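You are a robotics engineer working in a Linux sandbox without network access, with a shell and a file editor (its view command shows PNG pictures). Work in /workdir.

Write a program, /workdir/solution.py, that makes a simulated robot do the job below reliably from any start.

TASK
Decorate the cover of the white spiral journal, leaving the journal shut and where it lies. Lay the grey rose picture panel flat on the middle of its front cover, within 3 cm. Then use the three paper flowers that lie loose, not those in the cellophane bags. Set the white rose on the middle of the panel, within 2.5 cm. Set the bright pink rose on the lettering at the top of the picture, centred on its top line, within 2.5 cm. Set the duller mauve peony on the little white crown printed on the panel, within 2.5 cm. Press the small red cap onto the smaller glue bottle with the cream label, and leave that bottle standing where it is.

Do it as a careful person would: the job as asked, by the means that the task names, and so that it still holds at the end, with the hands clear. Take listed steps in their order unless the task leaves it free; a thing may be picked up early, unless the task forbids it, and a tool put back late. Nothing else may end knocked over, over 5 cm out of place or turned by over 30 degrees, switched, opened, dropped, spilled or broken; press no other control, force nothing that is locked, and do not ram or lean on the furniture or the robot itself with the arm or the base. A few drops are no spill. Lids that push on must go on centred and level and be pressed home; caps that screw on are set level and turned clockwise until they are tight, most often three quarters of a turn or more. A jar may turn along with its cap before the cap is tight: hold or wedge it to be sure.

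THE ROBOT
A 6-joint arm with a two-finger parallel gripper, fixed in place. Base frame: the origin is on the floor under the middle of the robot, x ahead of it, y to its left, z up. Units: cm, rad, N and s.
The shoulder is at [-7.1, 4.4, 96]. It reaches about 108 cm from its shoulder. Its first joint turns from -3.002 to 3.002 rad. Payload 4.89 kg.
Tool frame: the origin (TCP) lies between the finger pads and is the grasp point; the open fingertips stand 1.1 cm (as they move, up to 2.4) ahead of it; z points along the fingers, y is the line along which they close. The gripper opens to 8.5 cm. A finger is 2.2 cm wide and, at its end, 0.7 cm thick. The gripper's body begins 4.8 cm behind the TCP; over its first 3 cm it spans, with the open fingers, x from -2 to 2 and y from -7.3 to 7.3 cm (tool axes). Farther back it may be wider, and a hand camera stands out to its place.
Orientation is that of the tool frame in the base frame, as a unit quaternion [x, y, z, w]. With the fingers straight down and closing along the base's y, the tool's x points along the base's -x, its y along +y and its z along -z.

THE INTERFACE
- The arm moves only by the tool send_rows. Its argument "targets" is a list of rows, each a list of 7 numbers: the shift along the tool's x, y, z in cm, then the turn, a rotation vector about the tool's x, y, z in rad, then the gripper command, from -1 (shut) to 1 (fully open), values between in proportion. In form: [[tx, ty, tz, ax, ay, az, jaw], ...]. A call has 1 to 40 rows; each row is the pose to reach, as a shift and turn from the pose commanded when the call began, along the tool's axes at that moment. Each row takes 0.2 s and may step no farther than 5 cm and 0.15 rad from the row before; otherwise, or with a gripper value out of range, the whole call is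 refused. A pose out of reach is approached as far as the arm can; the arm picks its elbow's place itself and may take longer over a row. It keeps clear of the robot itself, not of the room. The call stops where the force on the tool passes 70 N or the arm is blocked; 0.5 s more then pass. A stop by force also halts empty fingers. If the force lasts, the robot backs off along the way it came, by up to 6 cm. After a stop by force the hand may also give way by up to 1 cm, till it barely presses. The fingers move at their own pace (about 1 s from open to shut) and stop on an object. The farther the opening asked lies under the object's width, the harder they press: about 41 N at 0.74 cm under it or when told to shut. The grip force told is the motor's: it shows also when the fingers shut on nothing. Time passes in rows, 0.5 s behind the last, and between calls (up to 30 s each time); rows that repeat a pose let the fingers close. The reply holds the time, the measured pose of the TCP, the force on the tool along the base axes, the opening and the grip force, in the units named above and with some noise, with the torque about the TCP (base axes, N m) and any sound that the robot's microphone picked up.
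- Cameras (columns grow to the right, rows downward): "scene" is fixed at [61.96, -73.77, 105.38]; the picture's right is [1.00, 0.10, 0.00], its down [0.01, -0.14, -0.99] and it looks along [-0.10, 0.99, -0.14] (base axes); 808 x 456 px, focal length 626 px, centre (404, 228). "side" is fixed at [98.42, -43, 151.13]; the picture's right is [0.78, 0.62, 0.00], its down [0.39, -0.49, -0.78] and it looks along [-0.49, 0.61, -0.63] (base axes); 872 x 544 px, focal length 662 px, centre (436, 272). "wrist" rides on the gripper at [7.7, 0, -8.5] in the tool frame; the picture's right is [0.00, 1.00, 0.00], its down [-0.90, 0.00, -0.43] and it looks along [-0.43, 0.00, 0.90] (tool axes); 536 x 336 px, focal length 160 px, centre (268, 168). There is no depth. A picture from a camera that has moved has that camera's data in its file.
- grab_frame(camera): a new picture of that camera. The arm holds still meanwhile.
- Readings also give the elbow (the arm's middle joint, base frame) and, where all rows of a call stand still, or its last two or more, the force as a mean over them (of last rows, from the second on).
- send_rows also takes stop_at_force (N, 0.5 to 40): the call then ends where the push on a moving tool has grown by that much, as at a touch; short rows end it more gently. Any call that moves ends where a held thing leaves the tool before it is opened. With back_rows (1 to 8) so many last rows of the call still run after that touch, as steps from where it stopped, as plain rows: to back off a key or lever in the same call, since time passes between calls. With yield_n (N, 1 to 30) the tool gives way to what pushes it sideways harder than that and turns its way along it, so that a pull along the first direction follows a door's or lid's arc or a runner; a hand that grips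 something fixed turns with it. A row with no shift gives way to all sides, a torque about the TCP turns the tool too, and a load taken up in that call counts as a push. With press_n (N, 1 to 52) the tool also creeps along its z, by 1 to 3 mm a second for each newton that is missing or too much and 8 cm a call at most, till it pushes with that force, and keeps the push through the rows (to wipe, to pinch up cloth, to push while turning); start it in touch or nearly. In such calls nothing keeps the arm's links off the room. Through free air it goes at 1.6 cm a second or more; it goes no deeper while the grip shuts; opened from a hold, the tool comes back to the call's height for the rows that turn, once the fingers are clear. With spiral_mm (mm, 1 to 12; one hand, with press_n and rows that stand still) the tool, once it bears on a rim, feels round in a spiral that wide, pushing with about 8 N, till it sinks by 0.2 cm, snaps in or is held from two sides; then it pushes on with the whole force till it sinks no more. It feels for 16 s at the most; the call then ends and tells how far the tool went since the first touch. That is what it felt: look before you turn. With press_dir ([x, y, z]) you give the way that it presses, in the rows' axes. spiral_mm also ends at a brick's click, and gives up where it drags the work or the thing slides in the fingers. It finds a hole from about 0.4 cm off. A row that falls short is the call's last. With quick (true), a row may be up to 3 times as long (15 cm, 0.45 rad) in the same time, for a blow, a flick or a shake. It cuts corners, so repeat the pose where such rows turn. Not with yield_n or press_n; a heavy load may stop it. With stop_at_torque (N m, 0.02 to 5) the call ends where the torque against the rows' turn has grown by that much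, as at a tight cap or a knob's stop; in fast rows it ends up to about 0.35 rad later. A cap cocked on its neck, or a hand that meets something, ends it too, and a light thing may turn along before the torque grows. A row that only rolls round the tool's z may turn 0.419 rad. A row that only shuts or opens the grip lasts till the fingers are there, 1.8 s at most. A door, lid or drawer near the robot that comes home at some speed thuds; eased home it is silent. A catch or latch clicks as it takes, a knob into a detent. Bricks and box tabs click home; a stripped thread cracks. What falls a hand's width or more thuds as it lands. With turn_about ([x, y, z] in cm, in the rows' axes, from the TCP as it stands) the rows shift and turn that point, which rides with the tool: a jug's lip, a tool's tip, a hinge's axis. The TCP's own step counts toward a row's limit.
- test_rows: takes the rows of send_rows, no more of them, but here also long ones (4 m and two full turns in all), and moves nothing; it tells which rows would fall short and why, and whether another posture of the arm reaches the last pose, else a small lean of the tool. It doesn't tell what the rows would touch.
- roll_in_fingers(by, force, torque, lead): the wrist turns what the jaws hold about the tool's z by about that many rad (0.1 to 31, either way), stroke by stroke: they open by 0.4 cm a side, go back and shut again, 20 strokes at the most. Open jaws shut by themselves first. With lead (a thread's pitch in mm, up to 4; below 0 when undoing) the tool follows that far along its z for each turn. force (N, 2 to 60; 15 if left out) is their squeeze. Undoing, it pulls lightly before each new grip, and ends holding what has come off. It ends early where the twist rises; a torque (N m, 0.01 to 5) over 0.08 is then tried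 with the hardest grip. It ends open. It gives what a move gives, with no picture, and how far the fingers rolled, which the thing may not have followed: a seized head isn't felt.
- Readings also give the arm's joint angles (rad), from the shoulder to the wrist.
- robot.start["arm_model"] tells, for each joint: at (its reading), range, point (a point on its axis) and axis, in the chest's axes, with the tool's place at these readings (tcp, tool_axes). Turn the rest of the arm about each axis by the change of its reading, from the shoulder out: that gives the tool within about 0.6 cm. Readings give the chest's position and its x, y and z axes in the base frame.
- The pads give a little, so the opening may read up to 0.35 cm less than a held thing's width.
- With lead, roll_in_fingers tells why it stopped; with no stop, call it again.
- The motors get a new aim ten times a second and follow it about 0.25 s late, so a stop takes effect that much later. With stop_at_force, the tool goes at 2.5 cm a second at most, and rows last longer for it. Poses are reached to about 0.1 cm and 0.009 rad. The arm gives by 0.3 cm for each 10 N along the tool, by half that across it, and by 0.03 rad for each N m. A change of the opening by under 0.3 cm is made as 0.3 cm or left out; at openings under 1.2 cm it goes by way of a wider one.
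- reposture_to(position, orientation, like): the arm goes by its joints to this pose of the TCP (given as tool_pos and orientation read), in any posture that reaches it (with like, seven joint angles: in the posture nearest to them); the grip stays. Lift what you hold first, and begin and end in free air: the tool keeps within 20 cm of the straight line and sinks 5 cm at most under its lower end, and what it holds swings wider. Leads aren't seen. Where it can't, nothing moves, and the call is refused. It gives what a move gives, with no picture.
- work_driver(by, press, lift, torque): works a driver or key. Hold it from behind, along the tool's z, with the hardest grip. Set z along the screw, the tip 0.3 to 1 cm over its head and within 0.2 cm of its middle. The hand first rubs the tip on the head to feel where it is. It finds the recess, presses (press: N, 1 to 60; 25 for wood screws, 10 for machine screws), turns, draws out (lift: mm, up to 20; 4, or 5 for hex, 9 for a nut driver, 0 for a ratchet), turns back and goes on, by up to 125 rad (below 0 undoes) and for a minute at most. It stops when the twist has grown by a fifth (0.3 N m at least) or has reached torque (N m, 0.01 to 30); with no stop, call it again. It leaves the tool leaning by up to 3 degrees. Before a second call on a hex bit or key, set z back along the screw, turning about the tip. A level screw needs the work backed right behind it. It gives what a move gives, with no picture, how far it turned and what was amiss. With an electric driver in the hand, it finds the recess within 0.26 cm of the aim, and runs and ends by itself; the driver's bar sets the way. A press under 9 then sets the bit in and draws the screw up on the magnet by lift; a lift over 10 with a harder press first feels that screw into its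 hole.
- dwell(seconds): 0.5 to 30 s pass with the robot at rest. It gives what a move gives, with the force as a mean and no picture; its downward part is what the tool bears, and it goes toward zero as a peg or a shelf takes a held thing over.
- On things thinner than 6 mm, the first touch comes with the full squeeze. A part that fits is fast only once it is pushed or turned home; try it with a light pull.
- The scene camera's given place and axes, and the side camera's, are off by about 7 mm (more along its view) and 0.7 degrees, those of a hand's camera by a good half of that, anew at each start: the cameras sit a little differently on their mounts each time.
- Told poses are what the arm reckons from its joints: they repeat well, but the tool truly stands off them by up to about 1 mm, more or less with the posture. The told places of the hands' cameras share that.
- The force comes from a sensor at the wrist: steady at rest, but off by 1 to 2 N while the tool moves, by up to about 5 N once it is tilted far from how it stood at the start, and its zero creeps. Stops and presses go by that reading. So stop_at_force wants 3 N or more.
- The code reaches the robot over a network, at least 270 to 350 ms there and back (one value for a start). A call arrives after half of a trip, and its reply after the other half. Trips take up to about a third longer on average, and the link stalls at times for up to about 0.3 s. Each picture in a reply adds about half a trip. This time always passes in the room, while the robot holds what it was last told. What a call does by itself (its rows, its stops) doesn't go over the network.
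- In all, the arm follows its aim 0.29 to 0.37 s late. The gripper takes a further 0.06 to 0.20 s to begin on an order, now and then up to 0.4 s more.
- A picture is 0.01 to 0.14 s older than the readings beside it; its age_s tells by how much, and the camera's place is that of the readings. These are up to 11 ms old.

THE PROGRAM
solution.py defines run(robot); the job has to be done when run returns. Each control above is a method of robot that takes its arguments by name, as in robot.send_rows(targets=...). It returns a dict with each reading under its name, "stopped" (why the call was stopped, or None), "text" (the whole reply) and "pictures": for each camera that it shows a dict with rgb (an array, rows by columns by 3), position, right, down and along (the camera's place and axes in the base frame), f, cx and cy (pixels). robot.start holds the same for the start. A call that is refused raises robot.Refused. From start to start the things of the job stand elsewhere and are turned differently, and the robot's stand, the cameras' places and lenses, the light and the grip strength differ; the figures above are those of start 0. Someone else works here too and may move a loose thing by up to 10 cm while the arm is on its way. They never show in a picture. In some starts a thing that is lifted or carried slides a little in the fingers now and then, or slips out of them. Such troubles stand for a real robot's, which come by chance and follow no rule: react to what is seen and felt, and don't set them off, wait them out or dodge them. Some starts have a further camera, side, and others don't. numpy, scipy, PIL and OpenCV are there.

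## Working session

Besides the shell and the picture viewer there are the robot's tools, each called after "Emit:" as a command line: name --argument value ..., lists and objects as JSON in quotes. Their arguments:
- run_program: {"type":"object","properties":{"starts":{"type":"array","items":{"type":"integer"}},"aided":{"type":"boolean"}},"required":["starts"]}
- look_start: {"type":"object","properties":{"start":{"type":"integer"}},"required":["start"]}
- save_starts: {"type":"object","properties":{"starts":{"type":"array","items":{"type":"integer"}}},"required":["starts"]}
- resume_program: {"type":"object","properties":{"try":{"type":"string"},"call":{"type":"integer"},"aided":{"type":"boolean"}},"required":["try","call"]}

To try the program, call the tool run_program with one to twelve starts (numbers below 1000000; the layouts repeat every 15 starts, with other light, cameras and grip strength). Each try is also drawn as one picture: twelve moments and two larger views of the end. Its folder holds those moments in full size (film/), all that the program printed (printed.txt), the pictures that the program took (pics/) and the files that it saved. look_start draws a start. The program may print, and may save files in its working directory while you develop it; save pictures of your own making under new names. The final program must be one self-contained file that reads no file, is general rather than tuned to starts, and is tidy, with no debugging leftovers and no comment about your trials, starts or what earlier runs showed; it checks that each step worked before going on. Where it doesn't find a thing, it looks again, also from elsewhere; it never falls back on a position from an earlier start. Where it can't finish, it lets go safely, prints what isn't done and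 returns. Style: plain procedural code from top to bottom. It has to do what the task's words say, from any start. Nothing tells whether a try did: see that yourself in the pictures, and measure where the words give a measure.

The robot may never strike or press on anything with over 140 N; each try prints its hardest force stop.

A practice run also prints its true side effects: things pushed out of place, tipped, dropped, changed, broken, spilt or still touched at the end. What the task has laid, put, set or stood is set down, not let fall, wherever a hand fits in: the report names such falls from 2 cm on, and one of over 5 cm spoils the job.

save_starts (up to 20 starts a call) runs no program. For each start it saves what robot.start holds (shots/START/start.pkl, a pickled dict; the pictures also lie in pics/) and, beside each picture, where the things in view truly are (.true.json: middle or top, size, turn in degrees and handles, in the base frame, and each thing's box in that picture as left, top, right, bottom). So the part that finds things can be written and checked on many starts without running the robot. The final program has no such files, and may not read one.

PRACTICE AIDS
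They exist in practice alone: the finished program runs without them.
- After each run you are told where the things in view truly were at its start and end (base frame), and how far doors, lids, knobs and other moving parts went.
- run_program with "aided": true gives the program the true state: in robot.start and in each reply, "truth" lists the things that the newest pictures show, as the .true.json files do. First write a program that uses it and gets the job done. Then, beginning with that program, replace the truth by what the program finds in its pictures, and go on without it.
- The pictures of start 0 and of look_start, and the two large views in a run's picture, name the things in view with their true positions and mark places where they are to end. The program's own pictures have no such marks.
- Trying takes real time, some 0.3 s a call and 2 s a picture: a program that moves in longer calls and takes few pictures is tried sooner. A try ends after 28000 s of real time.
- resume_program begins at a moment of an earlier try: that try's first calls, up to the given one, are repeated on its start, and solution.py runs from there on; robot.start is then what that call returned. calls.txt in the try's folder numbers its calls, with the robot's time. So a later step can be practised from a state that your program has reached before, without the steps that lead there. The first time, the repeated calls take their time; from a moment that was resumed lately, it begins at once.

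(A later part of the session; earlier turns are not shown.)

```bash
cd /workdir && cat dev/parts/5_steps.py dev/parts/9_dev.py dev/build.sh dev/ed.py
```

```text
# ---------------------------------------------------------------- searching

def survey(shift=(0, 0, 0)):
    """Pictures of the whole table."""
    views = []
    rise(100)
    for *p, heading, tilt in SURVEY:
        fly(np.add(p, shift, dtype=float), np.radians(heading), np.radians(tilt))
        views.append(look())
    return views


def views_round(xy):
    """Two pictures, turned against each other, of the table round a place."""
    views = []
    for turn in (-0.8, 0.8):
        p = at_height(xy, S['table'] + 25)
        p[:2] -= max(distance(p, ARM_AXIS) - 88, 0) * unit(outward(p))
        travel(p, outward(p) + turn)
        views.append(look())
    return views


def search(what, find, near=None):
    """Look for a thing: in the survey or round its last place, then anew over the whole table."""
    found = find(S['survey'] if near is None else views_round(near))
    for shift in ((0, 0, 0), (4, -6, -3)):
        if found is None:
            found = find(survey(shift))
    if found is None:
        raise Trouble('%s is nowhere to be seen' % what)
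    return found


def study_table():
    """Calibrate the camera and find the things that stay where they are."""
    grip(FULL_OPEN)
    S['survey'] = survey()
    S['table'] = rough_table_height(S['survey'])
    S['pairs'] = pair_features(S['survey'])
    calibrate()
    S['cover'] = search('the white journal', find_cover)
    S['cover'] = find_cover([view_cover()]) or S['cover']
    S['edge'] = search("the table's edge", lambda views: find_table_edge(views, (50, 50)))


def view_cover():
    """A picture from straight above the journal, always from the same place."""
    cover = S['cover']
    heading = cover['yaw'] - np.copysign(1.7, wrapped(outward(cover['xy']) - cover['yaw']))
    p = at_height(cover['xy'] + 5.5 * unit(heading), cover['z'] + 16)
    grip(FULL_OPEN)
    travel(p, heading)
    move(p, hand_at(p, heading), within=0.1)
    return look()


# ---------------------------------------------------------------- the panel

def slide_panel(panel, goal, goal_yaw):
    """Press two fingertips on the panel and draw it toward a pose. Tells where it should be now."""
    turn, on_table = np.clip(wrapped(goal_yaw - panel['yaw']), -1.4, 1.4), not on_cover(panel['xy'])
    spot = panel['xy'] + [3 * on_table, 0]
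    if abs(turn) > 0.6:
        goal = spot = np.array([max(panel['xy'][0], S['edge'] + 4), panel['xy'][1]])
    heading = (outward(spot) if distance(spot, ARM_AXIS) > 85 else 0) - turn / 2
    R = hand_at(at_height(np.maximum(spot, goal), panel['z']), heading)
    touch = at_height(spot - 2.3 * R[:2, 2], panel['z'] + finger_drop(R, 4))
    grip(4)
    travel(touch + 7 * UP, heading)
    move(touch + 1.2 * UP, R)
    now = find_panel([look()], panel['z'], panel['xy'], 2, 0.35)
    if now is None or distance(now['xy'], panel['xy']) > 1:
        return panel['xy']
    if not touch_down(2.5):
        raise Trouble('the fingers did not meet the panel')
    dev(' touch', S['p'], 'expected', touch.round(2))  # DEV
    if not S['height_felt']:
        S['height_felt'] = True
        calibrate(S['p'][2] - finger_drop(R, 4) - PANEL_THICKNESS)
        S['cover']['z'] = S['table'] + COVER_HEIGHT
    stroke(S['p'], press_n=4)
    end = goal + turned(S['p'][:2] - panel['xy'], turn)
    stroke(at_height(end, S['p'][2]), about('z', turn) @ S['R'], 0.6, 0.06, press_n=4, press_dir=(-S['R'][2]).tolist())
    move(S['p'] + 3 * UP)
    return goal


def panel_from_above(near):
    """Look at the panel on the table from close by; search if it isn't there."""
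    z = S['table'] + PANEL_THICKNESS
    travel(at_height(near + [6, 0], z + 19), 0)
    return find_panel([look()], z, near, 12) or search('the panel', lambda views: find_panel(views, z), near)


def bring_panel_to_edge(near):
    """Slide the panel until its lower end juts out over the table's edge."""
    for _ in range(9):
        panel = panel_from_above(near)
        goal = np.array([S['edge'] + PANEL_HALF_LENGTH - OVERHANG, np.clip(panel['xy'][1], *PINCH_LANE)])
        miss = abs(goal - panel['xy'])
        if miss[0] < 0.6 and miss[1] < 1.5 and abs(panel['yaw']) < 0.1:
            return panel
        near = slide_panel(panel, goal, 0)
    raise Trouble("the panel would not come to the table's edge")


def carry_panel(panel):
    """Pinch the jutting end, carry the panel to the cover and let it slide off the lower finger."""
    cover, R, slope = S['cover'], level_hand(PINCH_HEADING), np.radians(25)
    middle = at_height(panel['xy'], S['table'] + 0.15)
    pinch = np.array([S['edge'] - 1.3, middle[1], middle[2]]) - 2.4 * R[:, 2]
    retreat = -7 * R[:, 2]
    grip(3)
    change_posture(level=True)
    move(pinch + retreat + 20 * UP, R)
    move(pinch + retreat, R)
    move(pinch, R, step=2, within=0.15)
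    grip(0)
    take('panel', 3, retreat)
    move(pinch + UP, R, step=1)
    tilt = about('z', wrapped(cover['yaw'] - panel['yaw'])) @ about('y', slope)
    goal, high = cover_goal() + 0.7 * unit(cover['yaw']), cover['z'] + 5.5
    for xy, z, step in ((middle, S['table'] + 6, 2), ((goal[0] - 18, middle[1] - 2), high, 3), (goal, high, 3),
                        (goal, cover['z'] + 0.2 + PANEL_HALF_LENGTH * np.sin(slope), 1)):
        move(at_height(xy, z) - tilt @ (middle - pinch), tilt @ R, step, 0.08, 0.3)
        check_hold()
    for opening in range(1, 8):
        release(opening)
    touch_down(3)
    move(S['p'] + 0.3 * UP)
    move(S['p'] - 6 * at_height(unit(cover['yaw']), 0), step=0.5)
    change_posture(level=False)


def cover_goal():
    """The middle of the cover's face, which lies a little away from the spiral."""
    return S['cover']['xy'] + turned([0, -0.5], S['cover']['yaw'])


def panel_on_cover():
    S['cover_view'] = view_cover()
    return find_panel([S['cover_view']], S['cover']['z'] + PANEL_THICKNESS, S['cover']['xy'], 9, 0.6)


def lay_panel():
    """Lay the panel on the middle of the cover."""
    panel = panel_on_cover() if 'panel' in S['taken'] else None
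    if panel is None:
        z = S['table'] + PANEL_THICKNESS
        near = search('the panel', lambda views: find_panel(views, z), S['last_seen'].get('panel'))['xy']
        S['last_seen']['panel'] = near
        carry_panel(bring_panel_to_edge(near))
        panel = panel_on_cover()
    for _ in range(5):
        if panel is None:
            raise Trouble('the panel is not on the cover')
        if distance(panel['xy'], cover_goal()) < 1.5 and abs(wrapped(panel['yaw'] - S['cover']['yaw'])) < 0.2:
            S['panel'] = panel
            return
        slide_panel(panel, cover_goal(), S['cover']['yaw'])
        panel = panel_on_cover()
    raise Trouble('the panel lies off the middle of the cover')


# ---------------------------------------------------------------- the flowers

def head_near(view, xy, within):
    heads = [h for h in flower_heads(view, xy, within + 1) if distance(h['xy'], xy) < within]
    dev('   head', [(h['name'], h['xy'].round(2).tolist(), round(float(h['radius']), 2), round(float(h['tint']), 2), round(float(h['quality']), 2)) for h in heads])  # DEV
    return min(heads, key=lambda h: distance(h['xy'], xy), default=None)


def clutter_in_view(view, grid):
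    """How much each point of the grid stands out from the bare ground round the flower in its middle."""
    pale, middle = blurred(paleness(sample(view, grid)[0]), 1), len(grid) // 2
    solid = cv2.morphologyEx(pale, cv2.MORPH_OPEN, np.ones((7, 7)))
    bare = np.percentile(solid, 25) + 20
    head = np.median(pale[middle - 7:middle + 8, middle - 7:middle + 8])
    return np.clip((solid - bare) / max(0.6 * head - bare, 10), 0, 1)


def free_heading(xy, radius, clutter_at):
    """The heading at which the open fingers come down clear of the flower's neighbours."""
    clutter = blurred(clutter_at(plane(xy, 5, S['table'] + 0.7, 0.1)), 2)
    tips = plane([0, radius + 1.2], (1.4, 0.8), 0, 0.2)[..., :2].reshape(-1, 2)

    def cost(turn):
        cells = np.round(turned(np.vstack([tips, -tips]), outward(xy) + turn) / 0.1).astype(int) + 50
        return clutter[cells[:, 0], cells[:, 1]].mean() + 0.03 * abs(turn)

    return outward(xy) + min(np.radians(np.arange(-90, 91, 3)), key=cost)


def grip_flower(name, xy, floor, heading, still_there):
    """Lower the fingers round a flower and close them until the petals just push back."""
    radius = FLOWERS[name]['radius']
    R = hand_at(at_height(xy, floor + 7), heading)
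    p = at_height(xy - 1.8 * R[:2, 2], floor + 0.2 + finger_drop(R, 1.6 * radius))
    move(p + 8 * UP, R)
    for height in (2.2, 0):
        move(p + height * UP, R, step=2, within=0.15)
        if not still_there():
            raise Trouble('the %s is not between the fingers' % name)
    dev(' grasp', name, S['p'], round(np.degrees(heading)), S['reply']['contact_force'], truth(name))  # DEV
    for width in np.arange(2 * radius - 0.15, 1.1 * radius, -0.32):
        grip(width)
        if settled()['grip_force'] > 1.0:
            break
    take(name, 2 * radius + 0.8, 3 * UP)
    S['held'].update(foot=S['R'].T @ (at_height(xy, floor) - S['p']), upright=S['R'][2], heading=heading)


def pick_from_table(name):
    radius, floor = FLOWERS[name]['radius'], S['table'] + MAT_HEIGHT
    xy = S['last_seen'][name] = search('the ' + name, lambda views: find_flower(views, name), S['last_seen'].get(name))
    grip(2 * radius + 1.5)
    travel(at_height(xy + 4 * unit(outward(xy)), floor + 15), outward(xy))
    view = look()
    head = head_near(view, xy, 1.5)
    if head is None or head['name'] != name:
        raise Trouble('the %s is no longer where it was seen' % name)
    xy = head['xy']
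    heading = free_heading(xy, radius, lambda grid: clutter_in_view(view, grid))
    grip_flower(name, xy, floor, heading, lambda: head_near(between_fingers(look()), xy, 1.0) is not None)


def pick_from_cover(name, xy):
    """Take up a flower that came to lie on the wrong spot."""
    radius, floor = FLOWERS[name]['radius'], S['panel']['z']

    def neighbours(grid):
        near = [np.linalg.norm(grid[..., :2] - other, axis=2) < 1.9 for other in S['placed']]
        return np.any([np.zeros(grid.shape[:2]), *near], 0)

    heading = free_heading(xy, radius, neighbours)
    grip(2 * radius + 1.9)
    travel(at_height(xy, floor + 11), heading)
    grip_flower(name, xy, floor, heading, lambda: True)


def set_flower(name, goal):
    """Carry the flower low over the table and open the fingers just above the panel."""
    held, top = S['held'], S['panel']['z']
    play = 0.5 if distance(goal, ARM_AXIS) < 90 else 0
    heading = outward(goal) + np.clip(wrapped(held['heading'] - outward(goal)), -play, play)
    R = hand_at(at_height(goal, top + 5), heading)
    lean = np.linalg.norm((R @ held['upright'])[:2])
    p = at_height(goal, top + 0.35 + FLOWERS[name]['radius'] * lean) - R @ held['foot']
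    p[2] = max(p[2], top + 0.3 + finger_drop(R, S['width']))
    for target, turn, step in ((at_height(S['p'], top + 5.2), S['R'], 2), (p + 2.4 * UP, R, 3), (p, R, 1)):
        move(target, turn, step, within=0.2)
        look()  # DEV
        check_hold()
    release(held['opening'])
    move(S['p'] + 3 * UP, step=1.5)


def place_flower(name):
    """Set one flower on its place on the panel."""
    goal = S['panel']['xy'] + turned(FLOWERS[name]['place'], S['panel']['yaw'])
    spot = None
    for _ in range(3):
        if name in S['taken']:
            view = view_cover()
            spot = find_change(S['cover_view'], view)
            dev(' goal', goal.round(2), truth(name))  # DEV
            if spot is not None and distance(spot, goal) < 1.5:
                S['cover_view'] = view
                S['placed'].append(spot)
                return
        if spot is None:
            pick_from_table(name)
        else:
            pick_from_cover(name, spot)
        set_flower(name, goal)
    raise Trouble('the %s has not been seen on its place' % name)


# ---------------------------------------------------------------- the cap

def two_views(xy, height, heading):
    """Two pictures from above a place, the second one at this heading."""
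    views = []
    for turn in (np.copysign(1.4, wrapped(outward(xy) - heading)), 0):
        travel(at_height(xy, S['table'] + height), heading + turn)
        views.append(look())
    return views


def pick_cap(bottle):
    """Take the standing cap by its top, with the camera on the side away from the bottle."""
    z = S['table'] + 0.9
    xy = search('the red cap', lambda views: find_cap(views, z), S['last_seen'].get('cap'))[:2]
    S['last_seen']['cap'] = xy
    heading = direction(xy, bottle) if distance(xy, bottle) < 16 else outward(xy)
    heading = outward(xy) + np.clip(wrapped(heading - outward(xy)), -2.5, 2.5)
    grip(4)
    cap = find_cap(two_views(xy, 15.5, heading), z)
    dev(' cap at', cap, truth('cap'))  # DEV
    if cap is None or distance(cap, xy) > 2:
        raise Trouble('the cap is no longer where it was seen')
    for height in (3.5, 0):
        move(at_height(cap, S['table'] + CAP_HEIGHT + height), hand(heading), step=2, within=0.08)
        spots = red_spots(between_fingers(look()), z)
        dev('   spots', [(s['p'].round(2).tolist(), round(float(s['length']), 2)) for s in spots])  # DEV
        if not any(distance(s['p'], cap) < 0.7 for s in spots):
            raise Trouble('the cap is not between the fingers')
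    grip(1.7)
    grip(0)
    take('cap', 4, 4 * UP)
    look()  # DEV


def measure_bottle(xy):
    """The bottle's axis, from three pictures taken round it."""
    for _ in range(3):
        views = []
        for turn in (-1.3, 1.3, 0):
            fly(at_height(xy, S['table'] + NOZZLE_HEIGHT + 7.5), outward(xy) + turn, step=3)
            views.append(look())
        near = find_bottle(views, xy, 14, 0.2)
        if near is None:
            break
        if distance(near, xy) < 1.5:
            near, miss = crossing([v['eye'][:2] for v in views], [unit(bottle_bearing(v, near)) for v in views])
            dev(' bottle axis', near.round(2), round(miss, 3), truth('bottle'))  # DEV
            if miss < 0.15:
                return near
        xy = S['last_seen']['bottle'] = near
    raise Trouble('the bottle is no longer where it was seen')


def lower_cap(axis):
    """Lower the cap over the nozzle; tell whether it went on."""
    move(at_height(axis, S['table'] + NOZZLE_HEIGHT + CAP_HEIGHT + 1.5), hand(outward(axis)), step=2, within=0.06)
    check_hold()
    if find_bottle([between_fingers(look())], axis, 0.8, 0.1, 0.06) is None:
        return False
    touched = touch_down(S['p'][2] - S['table'] - CAPPED_HEIGHT + 1, 4)
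    dev(' cap touch', S['p'], S['reply']['contact_force'], 'snap' in S['reply']['text'], truth('cap'))  # DEV
    return touched and S['p'][2] < S['table'] + CAPPED_HEIGHT + 1.3


def press_until_snap(forces):
    for force in forces:
        reply = stroke(S['p'], press_n=force)
        dev(' cap press', S['p'], reply['contact_force'], reply['gripper_width'], 'snap' in reply['text'])  # DEV
        if 'snap' in reply['text']:
            return True
    return False


def push_cap_on(bottle):
    """Put the held cap on the nozzle and press it home, if need be with the shut fingertips."""
    for _ in range(3):
        rise(S['table'] + NOZZLE_HEIGHT + 7.5, step=3)
        check_hold()
        bottle = S['last_seen']['bottle'] = measure_bottle(bottle)
        if lower_cap(bottle):
            break
    else:
        raise Trouble('the cap would not go over the nozzle')
    snapped = 'snap' in S['reply']['text']
    snapped |= press_until_snap([10] if snapped else [10, 18])
    release(3)
    move(S['p'] + 4 * UP, step=2)
    if not snapped:
        grip(0)
        touch_down(3, 4)
        press_until_snap([20, 32, 45])
        move(S['p'] + 2 * UP)
    return bottle


def cap_sits_on(bottle):
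    z = S['table'] + CAPPED_HEIGHT - 1.8
    grip(FULL_OPEN)
    cap = find_cap(two_views(bottle, CAPPED_HEIGHT + 11, outward(bottle)), z)
    dev(' capped', cap, truth('cap'), truth('bottle'))  # DEV
    return cap is not None and distance(cap, bottle) < 1 and abs(cap[2] - z) < 1.2


def cap_bottle():
    """Press the red cap onto the small bottle."""
    bottle = S['last_seen']['bottle'] = search('the small glue bottle', find_bottle, S['last_seen'].get('bottle'))
    if 'cap' in S['taken'] and cap_sits_on(bottle):
        return
    pick_cap(bottle)
    if not cap_sits_on(push_cap_on(bottle)):
        raise Trouble('the cap is not on the bottle')


# ---------------------------------------------------------------- the job

def let_go():
    """Put back what is still in the fingers and bring the hand into free air."""
    held, S['held'] = S['held'], None
    if held and holding():
        rise(S['table'] + (NOZZLE_HEIGHT + 7.5 if held['name'] == 'cap' else 9))
        move(at_height(held['p'], S['p'][2]), held['R'], step=3)
        move(held['p'] + 0.1 * UP, held['R'], step=1)
        S['last_seen'][held['name']] = held['p'][:2]
    if held:
        grip(held['opening'])
        move(S['p'] + held['retreat'], step=2)
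    change_posture(level=False)


def attempt(step, *arguments):
    """Try a step a few times; tell whether it worked."""
    for _ in range(5):
        try:
            let_go()
            step(*arguments)
            return True
        except (Trouble, S['robot'].Refused) as trouble:
            print('Trouble: %s' % trouble)
            dev('TROUBLE', trouble)  # DEV
    return False


def withdraw():
    rise(S['table'] + 25)


def run(robot):
    S.clear()
    S.update(robot=robot, width=FULL_OPEN, level=False, held=None, mount=np.zeros(6), height_felt=False,
             last_seen={}, taken=set(), placed=[])
    note(robot.start)
    done = {}
    if attempt(study_table):
        done['panel'] = attempt(lay_panel)
        for name in FLOWERS:
            done[name] = done['panel'] and attempt(place_flower, name)
        done['cap'] = attempt(cap_bottle)
        attempt(withdraw)
    missing = [name for name in ('panel', *FLOWERS, 'cap') if not done.get(name)]
    print('Not done: ' + ', '.join(missing) if missing else 'All done.')


def dev(*a):  # DEV
    with open('dev.txt', 'a') as f: print('%5.0f' % S['reply']['t'], *a, file=f)  # DEV


def truth(name):  # DEV
    if 'truth' not in S['robot'].start: return ''  # DEV
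    key = {'panel': 'rose picture', 'white rose': 'full-blown white', 'pink rose': 'full-blown pink', 'mauve peony': 'paper peony', 'cap': 'red nozzle', 'bottle': 'paper glue'}[name]  # DEV
    for t in S['robot'].grab_frame(camera='wrist')['truth']:  # DEV
        if t['name'].startswith(key): return 'TRUE %s yaw %s tilt %s foot %s' % (t['centre'], t['yaw'], t['tilt'], t['foot_top_z'][0])  # DEV
#!/bin/sh
cd /workdir && cat dev/parts/[1-9]_*.py > solution.py && python3 -c "import solution"
def sub(f,a,b):
    f='/workdir/dev/parts/'+f; s=open(f).read(); assert s.count(a)==1,(f,a,s.count(a)); open(f,'w').write(s.replace(a,b))
def between(f,start,end,new):
    f='/workdir/dev/parts/'+f; s=open(f).read(); assert s.count(start)==1,(start,s.count(start)); a=s.index(start); b=s.index(end,a+1) if end else len(s); open(f,'w').write(s[:a]+new+s[b:])
```

```bash
cd /workdir && cut -c1-230 runs/017_start17/dev.txt; cat dev/pics.py dev/mont.py dev/geo.py
```

```text
   31 cal 736 [ 0.15 -0.02  0.1 ] [ 0.11 -0.12 -0.07] 75.16 0.076
   31  cover [0.0, 0.62, 0.5, 0.52, 0.58, 0.53, 0.62, 0.83] [91.01 22.01] -0.3
   46  cover [0.85] [91.07 22.13] -0.2
   46  edge 23.20 0.52 [0.06 0.06]
   46  panel 0.91 [28.08 51.2 ] -0.1
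   58  panel 0.91 [28.05 51.2 ] -0.0
   64  panel 0.90 [28.09 51.19] 0.0
   66  touch [31.1  51.15 77.37] expected [31.05 51.2  77.52]
   66 cal 736 [ 0.16 -0.11  0.22] [ 0.09 -0.11 -0.11] 75.01 0.08
   72  panel 0.91 [25.94 51.93] 0.1
   89    hold panel [19.98 50.52 75.17] 0.11 20.9 TRUE [25.9, 51.9, 75.1] yaw -90.0 tilt 0 foot 75.0
   96    hold panel [20.47 50.58 83.51] 0.11 21.0 TRUE [25.8, 51.9, 81.0] yaw -91.0 tilt 25 foot 78.0
  103    hold panel [68.31 48.64 85.15] 0.11 20.9 TRUE [73.7, 50.0, 82.6] yaw -90.0 tilt 25 foot 79.6
  109    hold panel [86.26 20.3  85.01] 0.11 20.4 TRUE [91.6, 21.6, 82.5] yaw -90.0 tilt 25 foot 79.5
  113    hold panel [86.34 20.29 82.82] 0.11 21.2 TRUE [91.7, 21.7, 80.3] yaw -90.0 tilt 25 foot 77.2
  147  panel 0.72 [90.98 21.51] 0.5
  147   white rose [77.78504947 37.56532189] 2.55 [[], [], [], [], [[78.0, 38.0]], [[78.0, 38.0]], [[78.0, 38.0]], [[78.0, 37.0]]]
  156    head [('white rose', [77.78, 37.52], 1.65, 1.03, 0.64)]
  160    head []
  160 TROUBLE the white rose is not between the fingers
  166   white rose [77.83099653 37.62406907] 1.26 [[[78.0, 38.0]], [[78.0, 38.0]]]
  171    head [('white rose', [77.82, 37.51], 1.64, 1.03, 0.63)]
  175    head []
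  175 TROUBLE the white rose is not between the fingers
  181   white rose [77.85466088 37.61063313] 1.24 [[[78.0, 38.0]], [[78.0, 38.0]]]
  186    head [('white rose', [77.8, 37.51], 1.65, 1.03, 0.65)]
  190    head []
  190 TROUBLE the white rose is not between the fingers
  196   white rose [77.83437899 37.62513556] 1.25 [[[78.0, 38.0]], [[78.0, 38.0]]]
  201    head [('white rose', [77.79, 37.53], 1.66, 1.03, 0.61)]
  205    head []
  205 TROUBLE the white rose is not between the fingers
  211   white rose [77.84012844 37.63337685] 1.27 [[[78.0, 38.0]], [[78.0, 38.0]]]
  216    head [('white rose', [77.78, 37.51], 1.66, 1.03, 0.62)]
  220    head []
  220 TROUBLE the white rose is not between the fingers
  220   pink rose [78.70144502 40.7748385 ] 2.53 [[], [], [], [], [[79.0, 41.0]], [[79.0, 41.0]], [[79.0, 41.0]], [[79.0, 41.0]]]
  226    head []
  226 TROUBLE the pink rose is no longer where it was seen
  232   pink rose None 0.0 [[], [[79.0, 41.0]]]
  264   pink rose [78.72484967 40.76022779] 2.44 [[], [], [], [], [[79.0, 41.0]], [[79.0, 41.0]], [[79.0, 41.0]], [[79.0, 41.0]]]
  269    head []
  269 TROUBLE the pink rose is no longer where it was seen
  276   pink rose None 0.0 [[], [[79.0, 41.0]]]
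  307   pink rose [78.71181704 40.71500076] 1.98 [[], [], [], [], [[79.0, 41.0]], [], [[79.0, 41.0]], [[79.0, 41.0]]]
  314    head []
  314 TROUBLE the pink rose is no longer where it was seen
  320   pink rose None 0.0 [[], [[79.0, 41.0]]]
  351   pink rose [78.7264826  40.74069322] 2.45 [[], [], [], [], [[79.0, 41.0]], [[79.0, 41.0]], [[79.0, 41.0]], [[79.0, 41.0]]]
  358    head []
  358 TROUBLE the pink rose is no longer where it was seen
  364   pink rose [78.70080326 40.76915372] 1.09 [[[79.0, 41.0]], [[79.0, 41.0]]]
  367    head [('pink rose', [78.67, 40.7], 1.62, 1.21, 0.57)]
  372    head []
  372 TROUBLE the pink rose is not between the fingers
  372   mauve peony [54.13088668 42.38256379] 1.64 [[], [], [], [], [[54.0, 42.0]], [[54.0, 42.0]], [], []]
  379    head [('mauve peony', [54.16, 42.34], 1.49, 1.12, 0.82)]
  384    head [('mauve peony', [54.26, 42.35], 1.53, 1.12, 0.63)]
  385    head [('mauve peony', [54.28, 42.33], 1.57, 1.12, 0.78)]
  385  grasp mauve peony [54.15 42.4  77.86] -16 [-0.5, -0.4, -0.5] TRUE [54.1, 40.5, 76.0] yaw -90.0 tilt 0 foot 75.2
  393    hold mauve peony [54.14 42.4  77.93] 2.49 1.2 TRUE [54.1, 40.5, 76.1] yaw -90.0 tilt 0 foot 75.2
  398    hold mauve peony [54.16 42.38 82.3 ] 2.49 0.8 TRUE [54.1, 40.5, 80.4] yaw -90.0 tilt 0 foot 79.6
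  405    hold mauve peony [87.6  18.83 82.58] 2.49 0.9 TRUE [87.5, 16.9, 80.7] yaw -90.0 tilt 0 foot 79.8
  410    hold mauve peony [87.55 18.94 80.25] 2.49 1.2 TRUE [87.5, 17.0, 78.4] yaw -90.0 tilt 0 foot 77.5
  422  change 0.44 [87.86 18.84] next 0.15
  422  goal [87.6  18.83] TRUE [87.7, 17.1, 78.0] yaw -88.0 tilt 0 foot 77.2
  422   bottle 0.35 [ 30.8 -15. ] 1.0 next 0.14
  422   cap [([43.9, -5.0], 1.9), ([44.2, -4.9], 2.1), ([44.1, -5.1], 3.1)]
  437   cap [([44.0, -5.1], 1.9), ([43.9, -5.0], 1.8)]
  437  cap at [44.03610026 -5.00340389 75.45358527] TRUE [44.0, -5.0, 76.4] yaw -90.0 tilt 0 foot 75.0
  439    spots [([43.94, -5.02, 75.91], 2.44), ([70.85, 20.18, 75.91], 2.74), ([75.52, 23.83, 75.91], 1.82)]
  442    spots [([43.96, -5.0, 75.91], 2.73), ([68.11, 18.47, 75.91], 2.18)]
  447    hold cap [44.07 -5.02 77.79] 1.04 27.9 TRUE [44.0, -5.0, 76.4] yaw -98.0 tilt 0 foot 75.0
  452    hold cap [44.   -4.98 93.85] 1.04 27.6 TRUE [43.9, -5.0, 92.5] yaw -98.0 tilt 0 foot 91.0
  467   bottle 0.24 [ 31.4 -13.2] 1.0 next 0.07
  480   bottle 0.32 [ 30.6 -15.2] 1.0 next 0.07
  492   bottle 0.24 [ 31.4 -13.6] 1.0 next 0.07
  492 TROUBLE the bottle is no longer where it was seen
  512   bottle 0.45 [ 30.8 -14.6] 2.0 next 0.04
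  519   cap []
  519  capped None TRUE [44.0, -5.1, 76.4] yaw -97.0 tilt 0 foot 75.0 TRUE [30.9, -14.9, 80.6] yaw -172.0 tilt 0 foot 75.0
  526   cap [([43.9, -5.0], 1.8), ([43.9, -5.2], 1.5)]
  533   cap [([44.0, -5.2], 1.9), ([43.9, -5.1], 1.9)]
  533  cap at [44.0051752  -5.09274218 75.47859302] TRUE [44.0, -5.1, 76.4] yaw -97.0 tilt 0 foot 75.0
  536    spots [([43.96, -5.09, 75.91], 2.4), ([77.03, 24.78, 75.91], 2.54)]
  538    spots [([43.94, -5.06, 75.91], 2.74), ([68.18, 18.54, 75.91], 3.15)]
  542    hold cap [43.98 -5.06 77.84] 1.04 27.4 TRUE [44.0, -5.0, 76.4] yaw -97.0 tilt 1 foot 75.0
  548    hold cap [44.03 -5.1  93.82] 1.04 28.0 TRUE [44.0, -5.1, 92.4] yaw -97.0 tilt 1 foot 91.0
  562   bottle 0.16 [ 29.6 -15.8] 1.0 next 0.07
  575   bottle 0.32 [ 31.  -14.4] 1.0 next 0.07
  588   bottle 0.18 [ 29.4 -13.8] 1.0 next 0.07
  588 TROUBLE the bottle is no longer where it was seen
  606   bottle 0.42 [ 30.8 -14.6] 2.0 next 0.06
  614   cap [([37.8, -6.9], 1.5)]
  614  capped None TRUE [44.0, -5.2, 76.4] yaw -98.0 tilt 0 foot 75.0 TRUE [30.9, -14.9, 80.6] yaw -172.0 tilt 0 foot 75.0
  621   cap [([43.9, -5.1], 1.6), ([43.8, -5.3], 1.5)]
  628   cap [([43.9, -5.3], 1.8), ([43.8, -5.2], 1.8)]
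  628  cap at [43.97402387 -5.23959334 75.5452005 ] TRUE [44.0, -5.2, 76.4] yaw -98.0 tilt 0 foot 75.0
  631    spots [([43.9, -5.2, 75.91], 2.41)]
  635    spots [([43.94, -5.21, 75.91], 2.74), ([67.79, 17.8, 75.91], 3.08)]
  639    hold cap [43.93 -5.22 77.8 ] 1.04 27.8 TRUE [44.0, -5.2, 76.4] yaw -98.0 tilt 0 foot 75.0
  645    hold cap [43.97 -5.25 93.78] 0.97 27.4 TRUE [44.0, -5.2, 92.1] yaw -98.0 tilt 1 foot 90.6
  659   bottle 0.17 [ 29.6 -15.8] 1.0 next 0.07
  672   bottle 0.34 [ 31.  -14.4] 1.0 next 0.07
  685   bottle 0.18 [ 29.8 -15.6] 1.0 next 0.07
  685 TROUBLE the bottle is no longer where it was seen
  706   bottle 0.40 [ 30.8 -14.6] 2.0 next 0.04
  714   cap []
  714  capped None TRUE [43.8, -5.3, 76.4] yaw -98.0 tilt 0 foot 75.0 TRUE [30.9, -14.9, 80.6] yaw -172.0 tilt 0 foot 75.0
  720   cap [([43.8, -5.1], 1.6), ([43.7, -5.4], 1.5)]
  728   cap [([43.8, -5.4], 1.8), ([43.7, -5.3], 1.8)]
  728  cap at [43.82300445 -5.27853679 75.54005352] TRUE [43.8, -5.3, 76.4] yaw -98.0 tilt 0 foot 75.0
  732    spots [([43.8, -5.27, 75.91], 2.4), ([74.17, 22.22, 75.91], 1.23), ([77.81, 24.92, 75.91], 1.78)]
  733    spots [([43.8, -5.28, 75.91], 2.74), ([68.3, 18.33, 75.91], 3.54)]
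  738    hold cap [43.79 -5.21 77.83] 1.04 27.8 TRUE [43.8, -5.2, 76.4] yaw -98.0 tilt 1 foot 75.0
  743    hold cap [43.83 -5.26 93.78] 1.04 27.9 TRUE [43.9, -5.2, 92.4] yaw -98.0 tilt 1 foot 90.9
  758   bottle 0.16 [ 29.6 -16. ] 1.0 next 0.07
  771   bottle 0.38 [ 30.8 -14.6] 1.0 next 0.07
  784   bottle 0.16 [ 29.6 -15.8] 1.0 next 0.06
  784 TROUBLE the bottle is no longer where it was seen
  802   bottle 0.41 [ 30.8 -14.6] 2.0 next 0.04
  810   cap [([37.7, -6.9], 1.6)]
  810  capped None TRUE [43.8, -5.2, 76.4] yaw -97.0 tilt 0 foot 75.0 TRUE [30.9, -14.9, 80.6] yaw -172.0 tilt 0 foot 75.0
  817   cap [([43.8, -5.1], 1.6), ([43.7, -5.4], 1.6)]
  824   cap [([43.8, -5.4], 1.8), ([43.7, -5.2], 1.9)]
  824  cap at [43.84508822 -5.23488712 75.43227113] TRUE [43.8, -5.2, 76.4] yaw -97.0 tilt 0 foot 75.0
  827    spots [([43.77, -5.25, 75.91], 2.4), ([78.59, 26.03, 75.91], 1.33)]
  829    spots [([43.79, -5.2, 75.91], 2.68), ([67.53, 17.51, 75.91], 3.09)]
  833    hold cap [43.89 -5.23 77.79] 1.08 27.9 TRUE [43.8, -5.2, 76.4] yaw -100.0 tilt 0 foot 75.0
  839    hold cap [43.88 -5.17 93.84] 1.08 27.3 TRUE [43.8, -5.1, 92.5] yaw -100.0 tilt 0 foot 91.0
  853   bottle 0.14 [ 29.6 -16. ] 1.0 next 0.07
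  866   bottle 0.35 [ 31.  -14.4] 1.0 next 0.07
  879   bottle 0.14 [ 29.6 -15.8] 1.0 next 0.07
  879 TROUBLE the bottle is no longer where it was seen
import glob,json,sys,numpy as np
def listing(run):
    out=[]
    for f in sorted(glob.glob(f'/workdir/runs/{run}/pics/*_wrist.png')):
        c=json.load(open(f[:-4]+'.json')); out.append((f,np.array(c['position']),np.array(c['along'])))
    return out
if __name__=='__main__':
    print(' | '.join('%s %.0f,%.0f,%.0f'%(f.split('/')[-1][:-10],*p) for f,p,a in listing(sys.argv[1])))
import sys,glob
from PIL import Image, ImageDraw
def mont(files,out,cols=3,scale=1.0,crop=None):
    ims=[Image.open(f).convert('RGB') for f in files]
    if crop: ims=[i.crop(crop) for i in ims]
    ims=[i.resize((int(i.width*scale),int(i.height*scale)),Image.LANCZOS) for i in ims]
    w=max(i.width for i in ims);h=max(i.height for i in ims)
    M=Image.new('RGB',(cols*w,((len(ims)+cols-1)//cols)*h))
    for k,i in enumerate(ims):
        ImageDraw.Draw(i).text((3,3),files[k].split('/')[-1],fill=(255,255,0))
        M.paste(i,((k%cols)*w,(k//cols)*h))
    M.save(out)
if __name__=='__main__':
    mont(sys.argv[4:],sys.argv[1],int(sys.argv[2]),float(sys.argv[3]))
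import json,numpy as np,cv2
from PIL import Image
def load(f):
    f=f[:-4] if f.endswith('.png') else f
    c=json.load(open(f+'.json'))
    for k in ('position','right','down','along'): c[k]=np.array(c[k],float)
    c['rgb']=np.array(Image.open(f+'.png').convert('RGB')); return c
def project(c,P):
    d=np.asarray(P,float)-c['position']; z=d@c['along']
    return np.stack([c['cx']+c['f']*(d@c['right'])/z,c['cy']+c['f']*(d@c['down'])/z],-1)
def top(c,x0,x1,y0,y1,z,res):
    """picture as seen from above: up=+x, left=+y"""
    xs=np.arange(x1,x0,-res); ys=np.arange(y1,y0,-res)
    X,Y=np.meshgrid(xs,ys,indexing='ij')
    uv=project(c,np.stack([X,Y,np.full_like(X,z)],-1)).astype(np.float32)-0.5
    return cv2.remap(c['rgb'],uv[...,0],uv[...,1],cv2.INTER_CUBIC)
```

```bash
cd /workdir && python3 dev/pics.py 017_start17; ls runs/017_start17 runs/017_start17/pics | head -30; cat dev/tv.py
```

```text
000 40,26,109 | 003 30,0,118 | 006 49,12,116 | 008 47,13,114 | 011 35,48,117 | 013 54,35,112 | 018 68,44,108 | 020 72,36,105 | 023 74,18,105 | 030 91,24,102 | 034 27,51,103 | 039 23,51,87 | 047 24,52,103 | 058 9,52,75 | 064 10,52,88 | 070 58,50,90 | 075 76,22,90 | 079 76,22,88 | 102 91,24,102 | 109 75,36,99 | 112 73,32,89 | 114 70,40,109 | 117 76,30,109 | 121 75,36,99 | 124 73,32,88 | 127 70,40,109 | 129 76,30,108 | 133 75,36,99 | 137 73,32,89 | 139 71,40,109 | 141 76,30,109 | 146 75,36,99 | 149 73,32,89 | 151 71,40,109 | 154 76,30,109 | 158 75,36,99 | 161 73,31,89 | 167 76,39,99 | 169 71,43,109 | 171 77,33,109 | 174 30,0,119 | 176 49,12,117 | 178 47,13,114 | 180 35,48,117 | 183 55,35,111 | 186 68,44,109 | 188 72,36,105 | 190 74,18,105 | 195 76,39,99 | 197 71,43,108 | 199 77,33,109 | 201 30,-0,118 | 204 49,12,116 | 206 47,13,114 | 208 35,48,117 | 210 55,35,112 | 214 68,44,109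 | 216 72,36,105 | 218 74,18,105 | 223 76,39,99 | 225 71,43,108 | 227 77,33,109 | 229 30,0,119 | 231 49,12,117 | 234 47,13,114 | 236 35,48,117 | 238 55,35,112 | 241 68,44,108 | 243 72,36,105 | 246 74,18,105 | 250 76,39,99 | 252 71,43,108 | 254 77,33,109 | 258 76,39,99 | 261 78,33,88 | 266 51,40,99 | 269 47,44,89 | 271 47,45,86 | 272 47,44,86 | 279 47,45,86 | 282 47,44,91 | 284 47,44,91 | 287 80,21,91 | 289 80,21,91 | 293 80,21,89 | 295 80,21,89 | 303 91,24,101 | 304 91,24,101 | 311 42,-12,99 | 313 37,-4,99 | 314 37,-4,99 | 316 36,-4,90 | 319 37,-4,86 | 323 37,-4,86 | 325 37,-4,86 | 328 36,-4,102 | 332 33,-8,102 | 335 25,-20,102 | 337 24,-11,102 | 339 33,-6,102 | 342 26,-19,102 | 344 25,-10,102 | 347 33,-8,102 | 350 25,-20,102 | 352 24,-11,102 | 360 29,-6,109 | 363 24,-16,109 | 366 26,-20,107 | 368 24,-11,107 | 369 24,-11,107 | 370 24,-11,107 | 372 40,1,109 | 374 38,-10,108 | 377 42,-12,99 | 379 37,-4,99 | 380 37,-4,99 | 383 36,-4,90 | 385 36,-4,86 | 389 36,-4,86 | 391 36,-4,86 | 394 36,-4,102 | 397 33,-7,102 | 400 25,-20,102 | 402 24,-11,102 | 405 32,-9,102 | 408 24,-21,102 | 410 23,-12,102 | 412 33,-7,102 | 415 26,-20,102 | 417 24,-11,102 | 426 28,-6,109 | 428 22,-16,109 | 431 26,-20,107 | 433 24,-11,107 | 434 24,-11,107 | 435 24,-11,107 | 437 39,1,109 | 439 38,-10,109 | 442 42,-13,99 | 445 36,-4,99 | 446 36,-4,99 | 448 36,-4,90 | 452 36,-4,86 | 456 36,-4,86 | 458 36,-4,86 | 461 36,-4,102 | 464 33,-7,102 | 467 25,-20,102 | 469 24,-11,102 | 472 32,-8,102 | 475 24,-21,102 | 477 23,-12,102 | 479 33,-7,102 | 482 26,-20,102 | 484 24,-11,102 | 495 28,-8,109 | 497 22,-17,109 | 500 26,-21,107 | 502 24,-11,107 | 503 24,-11,107 | 504 24,-11,107 | 506 39,1,109 | 508 38,-10,109 | 511 42,-13,99 | 513 36,-4,99 | 514 36,-4,99 | 517 36,-4,90 | 519 36,-4,86 | 524 36,-4,86 | 526 36,-4,86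 | 529 36,-4,102 | 532 33,-7,102 | 535 25,-20,102 | 537 24,-11,102 | 539 32,-9,102 | 542 24,-21,102 | 544 23,-12,102 | 547 33,-7,102 | 550 25,-20,102 | 552 24,-11,102 | 560 28,-8,109 | 562 22,-17,108 | 565 26,-20,107 | 567 24,-11,107 | 568 24,-11,107 | 569 24,-11,107 | 571 39,1,109 | 574 38,-10,109 | 577 42,-13,99 | 579 36,-4,99 | 580 36,-4,99 | 582 36,-4,90 | 584 36,-4,86 | 588 36,-4,86 | 590 36,-4,86 | 593 36,-4,102 | 596 33,-7,102 | 599 25,-20,102 | 601 24,-11,102 | 603 32,-9,102 | 607 24,-21,102 | 609 23,-12,102 | 611 33,-7,102 | 614 26,-20,102 | 616 24,-11,102
runs/017_start17:
calls.txt
dev.txt
film
film.png
pics
printed.txt
solution.py

runs/017_start17/pics:
000_scene.json
000_scene.png
000_side.json
000_side.png
000_wrist.json
000_wrist.png
003_wrist.json
003_wrist.png
006_wrist.json
006_wrist.png
008_wrist.json
008_wrist.png
011_wrist.json
011_wrist.png
013_wrist.json
013_wrist.png
018_wrist.json
018_wrist.png
020_wrist.json
020_wrist.png
import sys,pickle,time; sys.path.insert(0,'/workdir/dev')
import numpy as np,cv2
from PIL import Image
def conv(c):
    h,w=c['rgb'].shape[:2]; v,u=np.mgrid[:h,:w]
    free=np.uint8((v<c['cy']+12)|((abs(u-c['cx'])<42)&(v<c['cy']+75)))
    return dict(rgb=c['rgb'],eye=c['position'],axes=c['axes'],f=c['f'],centre=np.array([c['cx'],c['cy']]),free=free)
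D={k:({t:conv(c) for t,c in V.items()},T) for k,(V,T) in pickle.load(open('/workdir/dev/cache.pkl','rb')).items()}
```

```bash
cd /workdir && P=runs/017_start17/pics; python3 dev/mont.py view/a.png 3 1.0 $P/109_wrist.png $P/112_wrist.png $P/167_wrist.png $P/169_wrist.png $P/258_wrist.png $P/261_wrist.png $P/332_wrist.png $P/335_wrist.png $P/337_wrist.png
```

```text
(no output)
```

View /workdir/view/a.png

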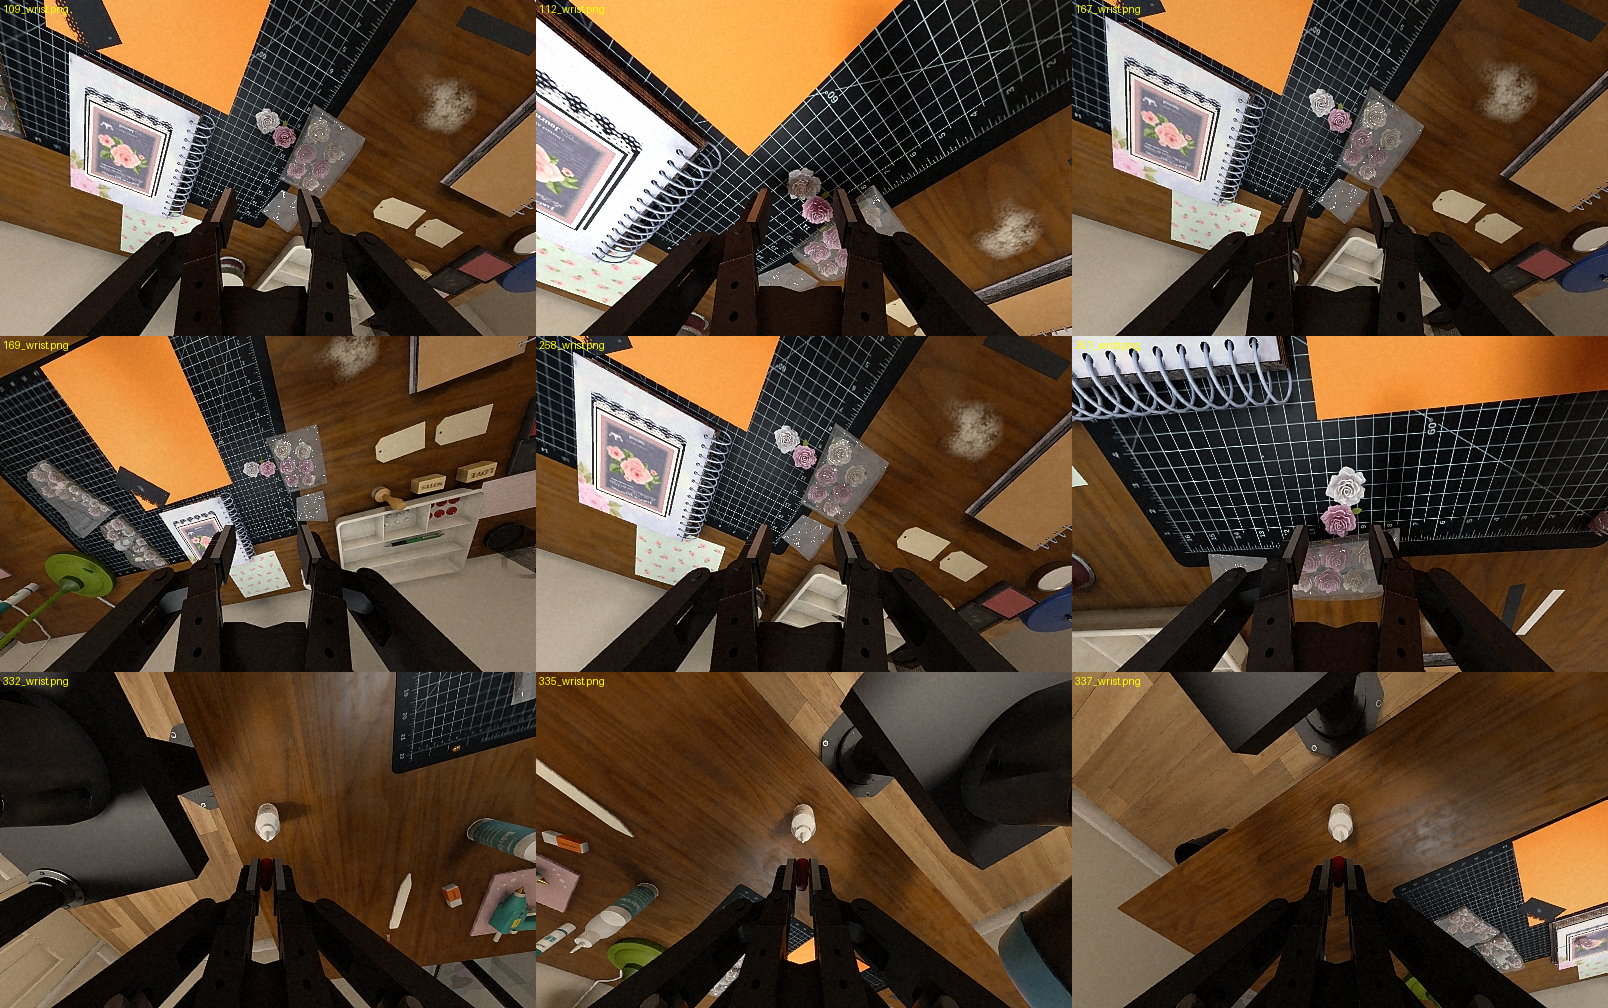

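```bash
cd /workdir && cut -c1-170 runs/017_start18/dev.txt | grep -v -E "bottle 0\.|   cap \[|spots" | awk 'NR<=75'; echo; ls runs shots
```

```text
   31 cal 634 [-0.17 -0.13 -0.18] [ 0.07 -0.19 -0.46] 75.12 0.056
   31  cover [0.0, 0.36, 0.54, 0.51, 0.64, 0.51, 0.81, 0.66] [93.05 28.89] -83.8
   50  cover [0.65] [93.46 27.35] -90.2
   50  edge 28.10 0.46 [0.12 0.05]
   50  panel 0.94 [44.19 57.85] 0.0
   65  panel 0.93 [44.24 57.86] -0.0
   70  panel 0.89 [44.25 57.83] 0.1
   73  touch [47.28 57.9  77.39] expected [47.24 57.86 77.48]
   73 cal 634 [-0.16 -0.18 -0.12] [ 0.05 -0.17 -0.49] 75.03 0.057
   83  panel 0.93 [34.15 58.03] 0.1
   88  panel 0.90 [34.17 57.99] 0.1
   91  touch [37.16 58.04 77.37] expected [37.15 58.03 77.39]
   97  panel 0.93 [31.16 58.03] -0.3
  116    hold panel [24.79 56.67 75.17] 0.11 30.7 TRUE [31.2, 57.9, 75.2] yaw -90.0 tilt 0 foot 75.1
  125 TROUBLE the hand cannot reach [29.1 63.6 83.7]
  155  panel 0.54 [93.67 25.92] 90.1
  168  panel 0.93 [31.08 57.95] -0.1
  173  panel 0.93 [31.14 57.99] -0.3
  194    hold panel [24.88 56.62 75.2 ] 0.0 30.7 TRUE [37.6, 54.8, 75.1] yaw -90.0 tilt 0 foot 75.0
  196 TROUBLE the panel is not in the fingers
  221  panel 0.54 [93.36 25.9 ] 90.2
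  234  panel 0.94 [37.44 54.81] -0.1
  240  panel 0.93 [37.51 54.86] -0.2
  245  panel 0.91 [37.48 54.85] 0.2
  248  touch [40.54 54.89 77.38] expected [40.51 54.86 77.39]
  256  panel 0.93 [31.29 54.91] -0.1
  261  panel 0.90 [31.27 54.87] 0.2
  264  touch [34.26 54.96 77.36] expected [34.29 54.91 77.39]
  269  panel 0.93 [30.69 54.87] -0.3
  288    hold panel [24.8  53.46 75.18] 0.11 30.7 TRUE [30.8, 54.8, 75.2] yaw -90.0 tilt 0 foot 75.1
  297 TROUBLE the hand cannot reach [28.7 60.  83.5]
  327  panel 0.54 [93.57 25.89] 90.1
  339  panel 0.94 [30.59 54.8 ] -0.6
  345  panel 0.93 [30.61 54.87] -0.7
  364    hold panel [24.88 53.51 75.2 ] 0.11 31.1 TRUE [30.7, 54.8, 75.2] yaw -91.0 tilt 0 foot 75.1
  373 TROUBLE the hand cannot reach [28.6 59.9 83.5]
  403  panel 0.54 [93.79 25.93] 90.1
  415  panel 0.94 [30.65 54.69] -1.2
  421  panel 0.93 [30.66 54.76] -1.4
  440    hold panel [24.88 53.43 75.27] 0.11 30.7 TRUE [30.7, 54.7, 75.2] yaw -91.0 tilt 0 foot 75.2
  450 TROUBLE the hand cannot reach [28.6 59.8 83.5]
  479  cap at [48.93167958  0.07632175 75.46865095] TRUE [49.0, 0.0, 76.4] yaw -90.0 tilt 0 foot 75.0
  489    hold cap [48.87  0.08 77.86] 1.05 37.9 TRUE [49.0, 0.1, 76.4] yaw -90.0 tilt 0 foot 75.0
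  495    hold cap [48.87  0.17 93.8 ] 1.05 37.9 TRUE [49.0, 0.2, 92.4] yaw -90.0 tilt 1 foot 91.0
  537 TROUBLE the bottle is no longer where it was seen
  565  capped None TRUE [48.9, 0.1, 76.4] yaw -90.0 tilt 0 foot 75.0 TRUE [33.7, 17.9, 80.6] yaw -131.0 tilt 0 foot 75.0
  581  cap at [48.84787018  0.21369908 75.38473668] TRUE [48.9, 0.1, 76.4] yaw -90.0 tilt 0 foot 75.0
  596    hold cap [48.79  0.26 77.84] 1.05 37.8 TRUE [48.9, 0.3, 76.4] yaw -90.0 tilt 1 foot 75.0
  602    hold cap [48.84  0.3  93.78] 1.05 37.6 TRUE [49.0, 0.3, 92.4] yaw -90.0 tilt 1 foot 90.9
  606 STOP [34.24 17.   93.89] 0.0 28.4 stopped in row 8: the held thing left the tool; the commanded pose is now the measured one
  608    hold cap [34.24 17.   93.89] 0.0 28.1 TRUE [37.9, 12.9, 76.4] yaw -121.0 tilt 0 foot 75.0
  610 TROUBLE the cap is not in the fingers
  628  capped None TRUE [37.9, 12.9, 76.4] yaw -121.0 tilt 0 foot 75.0 TRUE [33.7, 17.9, 80.6] yaw -131.0 tilt 0 foot 75.0
  645  cap at [37.76676245 12.96964241 75.69494469] TRUE [37.9, 12.9, 76.4] yaw -121.0 tilt 0 foot 75.0
  658    hold cap [37.78 13.01 77.86] 1.16 37.7 TRUE [37.9, 12.9, 76.4] yaw -121.0 tilt 0 foot 75.0
  664    hold cap [37.85 13.04 93.81] 1.16 37.5 TRUE [37.9, 13.0, 92.4] yaw -121.0 tilt 0 foot 90.9
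  709 TROUBLE the bottle is no longer where it was seen
  741  capped None TRUE [37.9, 12.9, 76.4] yaw -127.0 tilt 0 foot 75.0 TRUE [33.7, 17.9, 80.6] yaw -131.0 tilt 0 foot 75.0
  756  cap at [37.79534939 12.98201551 75.66289326] TRUE [37.9, 12.9, 76.4] yaw -127.0 tilt 0 foot 75.0
  766    hold cap [37.83 13.   77.82] 1.16 38.1 TRUE [37.9, 13.0, 76.4] yaw -127.0 tilt 0 foot 75.0
  772    hold cap [37.86 12.95 93.85] 1.16 38.0 TRUE [37.9, 12.9, 92.5] yaw -128.0 tilt 1 foot 91.0
  817 TROUBLE the bottle is no longer where it was seen
  853  capped None TRUE [37.9, 13.0, 76.4] yaw -142.0 tilt 0 foot 75.0 TRUE [33.7, 17.9, 80.6] yaw -131.0 tilt 0 foot 75.0
  869  cap at [37.85989736 13.04398205 75.75241758] TRUE [37.9, 13.0, 76.4] yaw -142.0 tilt 0 foot 75.0
  880    hold cap [37.83 13.07 77.88] 1.05 38.3 TRUE [37.9, 13.0, 76.4] yaw -138.0 tilt 0 foot 75.0
  886    hold cap [37.76 13.03 93.82] 1.05 38.2 TRUE [37.9, 13.0, 92.4] yaw -138.0 tilt 1 foot 90.9
  931 TROUBLE the bottle is no longer where it was seen

runs:
002_start1
003_start0
004_start0
005_start0
006_start0
007_start0
008_start0
009_start1
010_start1
011_start1
012_start1
013_start1
014_start1
015_start12
015_start13
015_start14
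015_start2
015_start3
015_start4
015_start5
015_start7
015_start8
015_start9
016_start16
017_start17
017_start18
017_start19
017_start20

shots:
0
1
10
11
12
13
14
2
3
4
5
6
7
8
9
```

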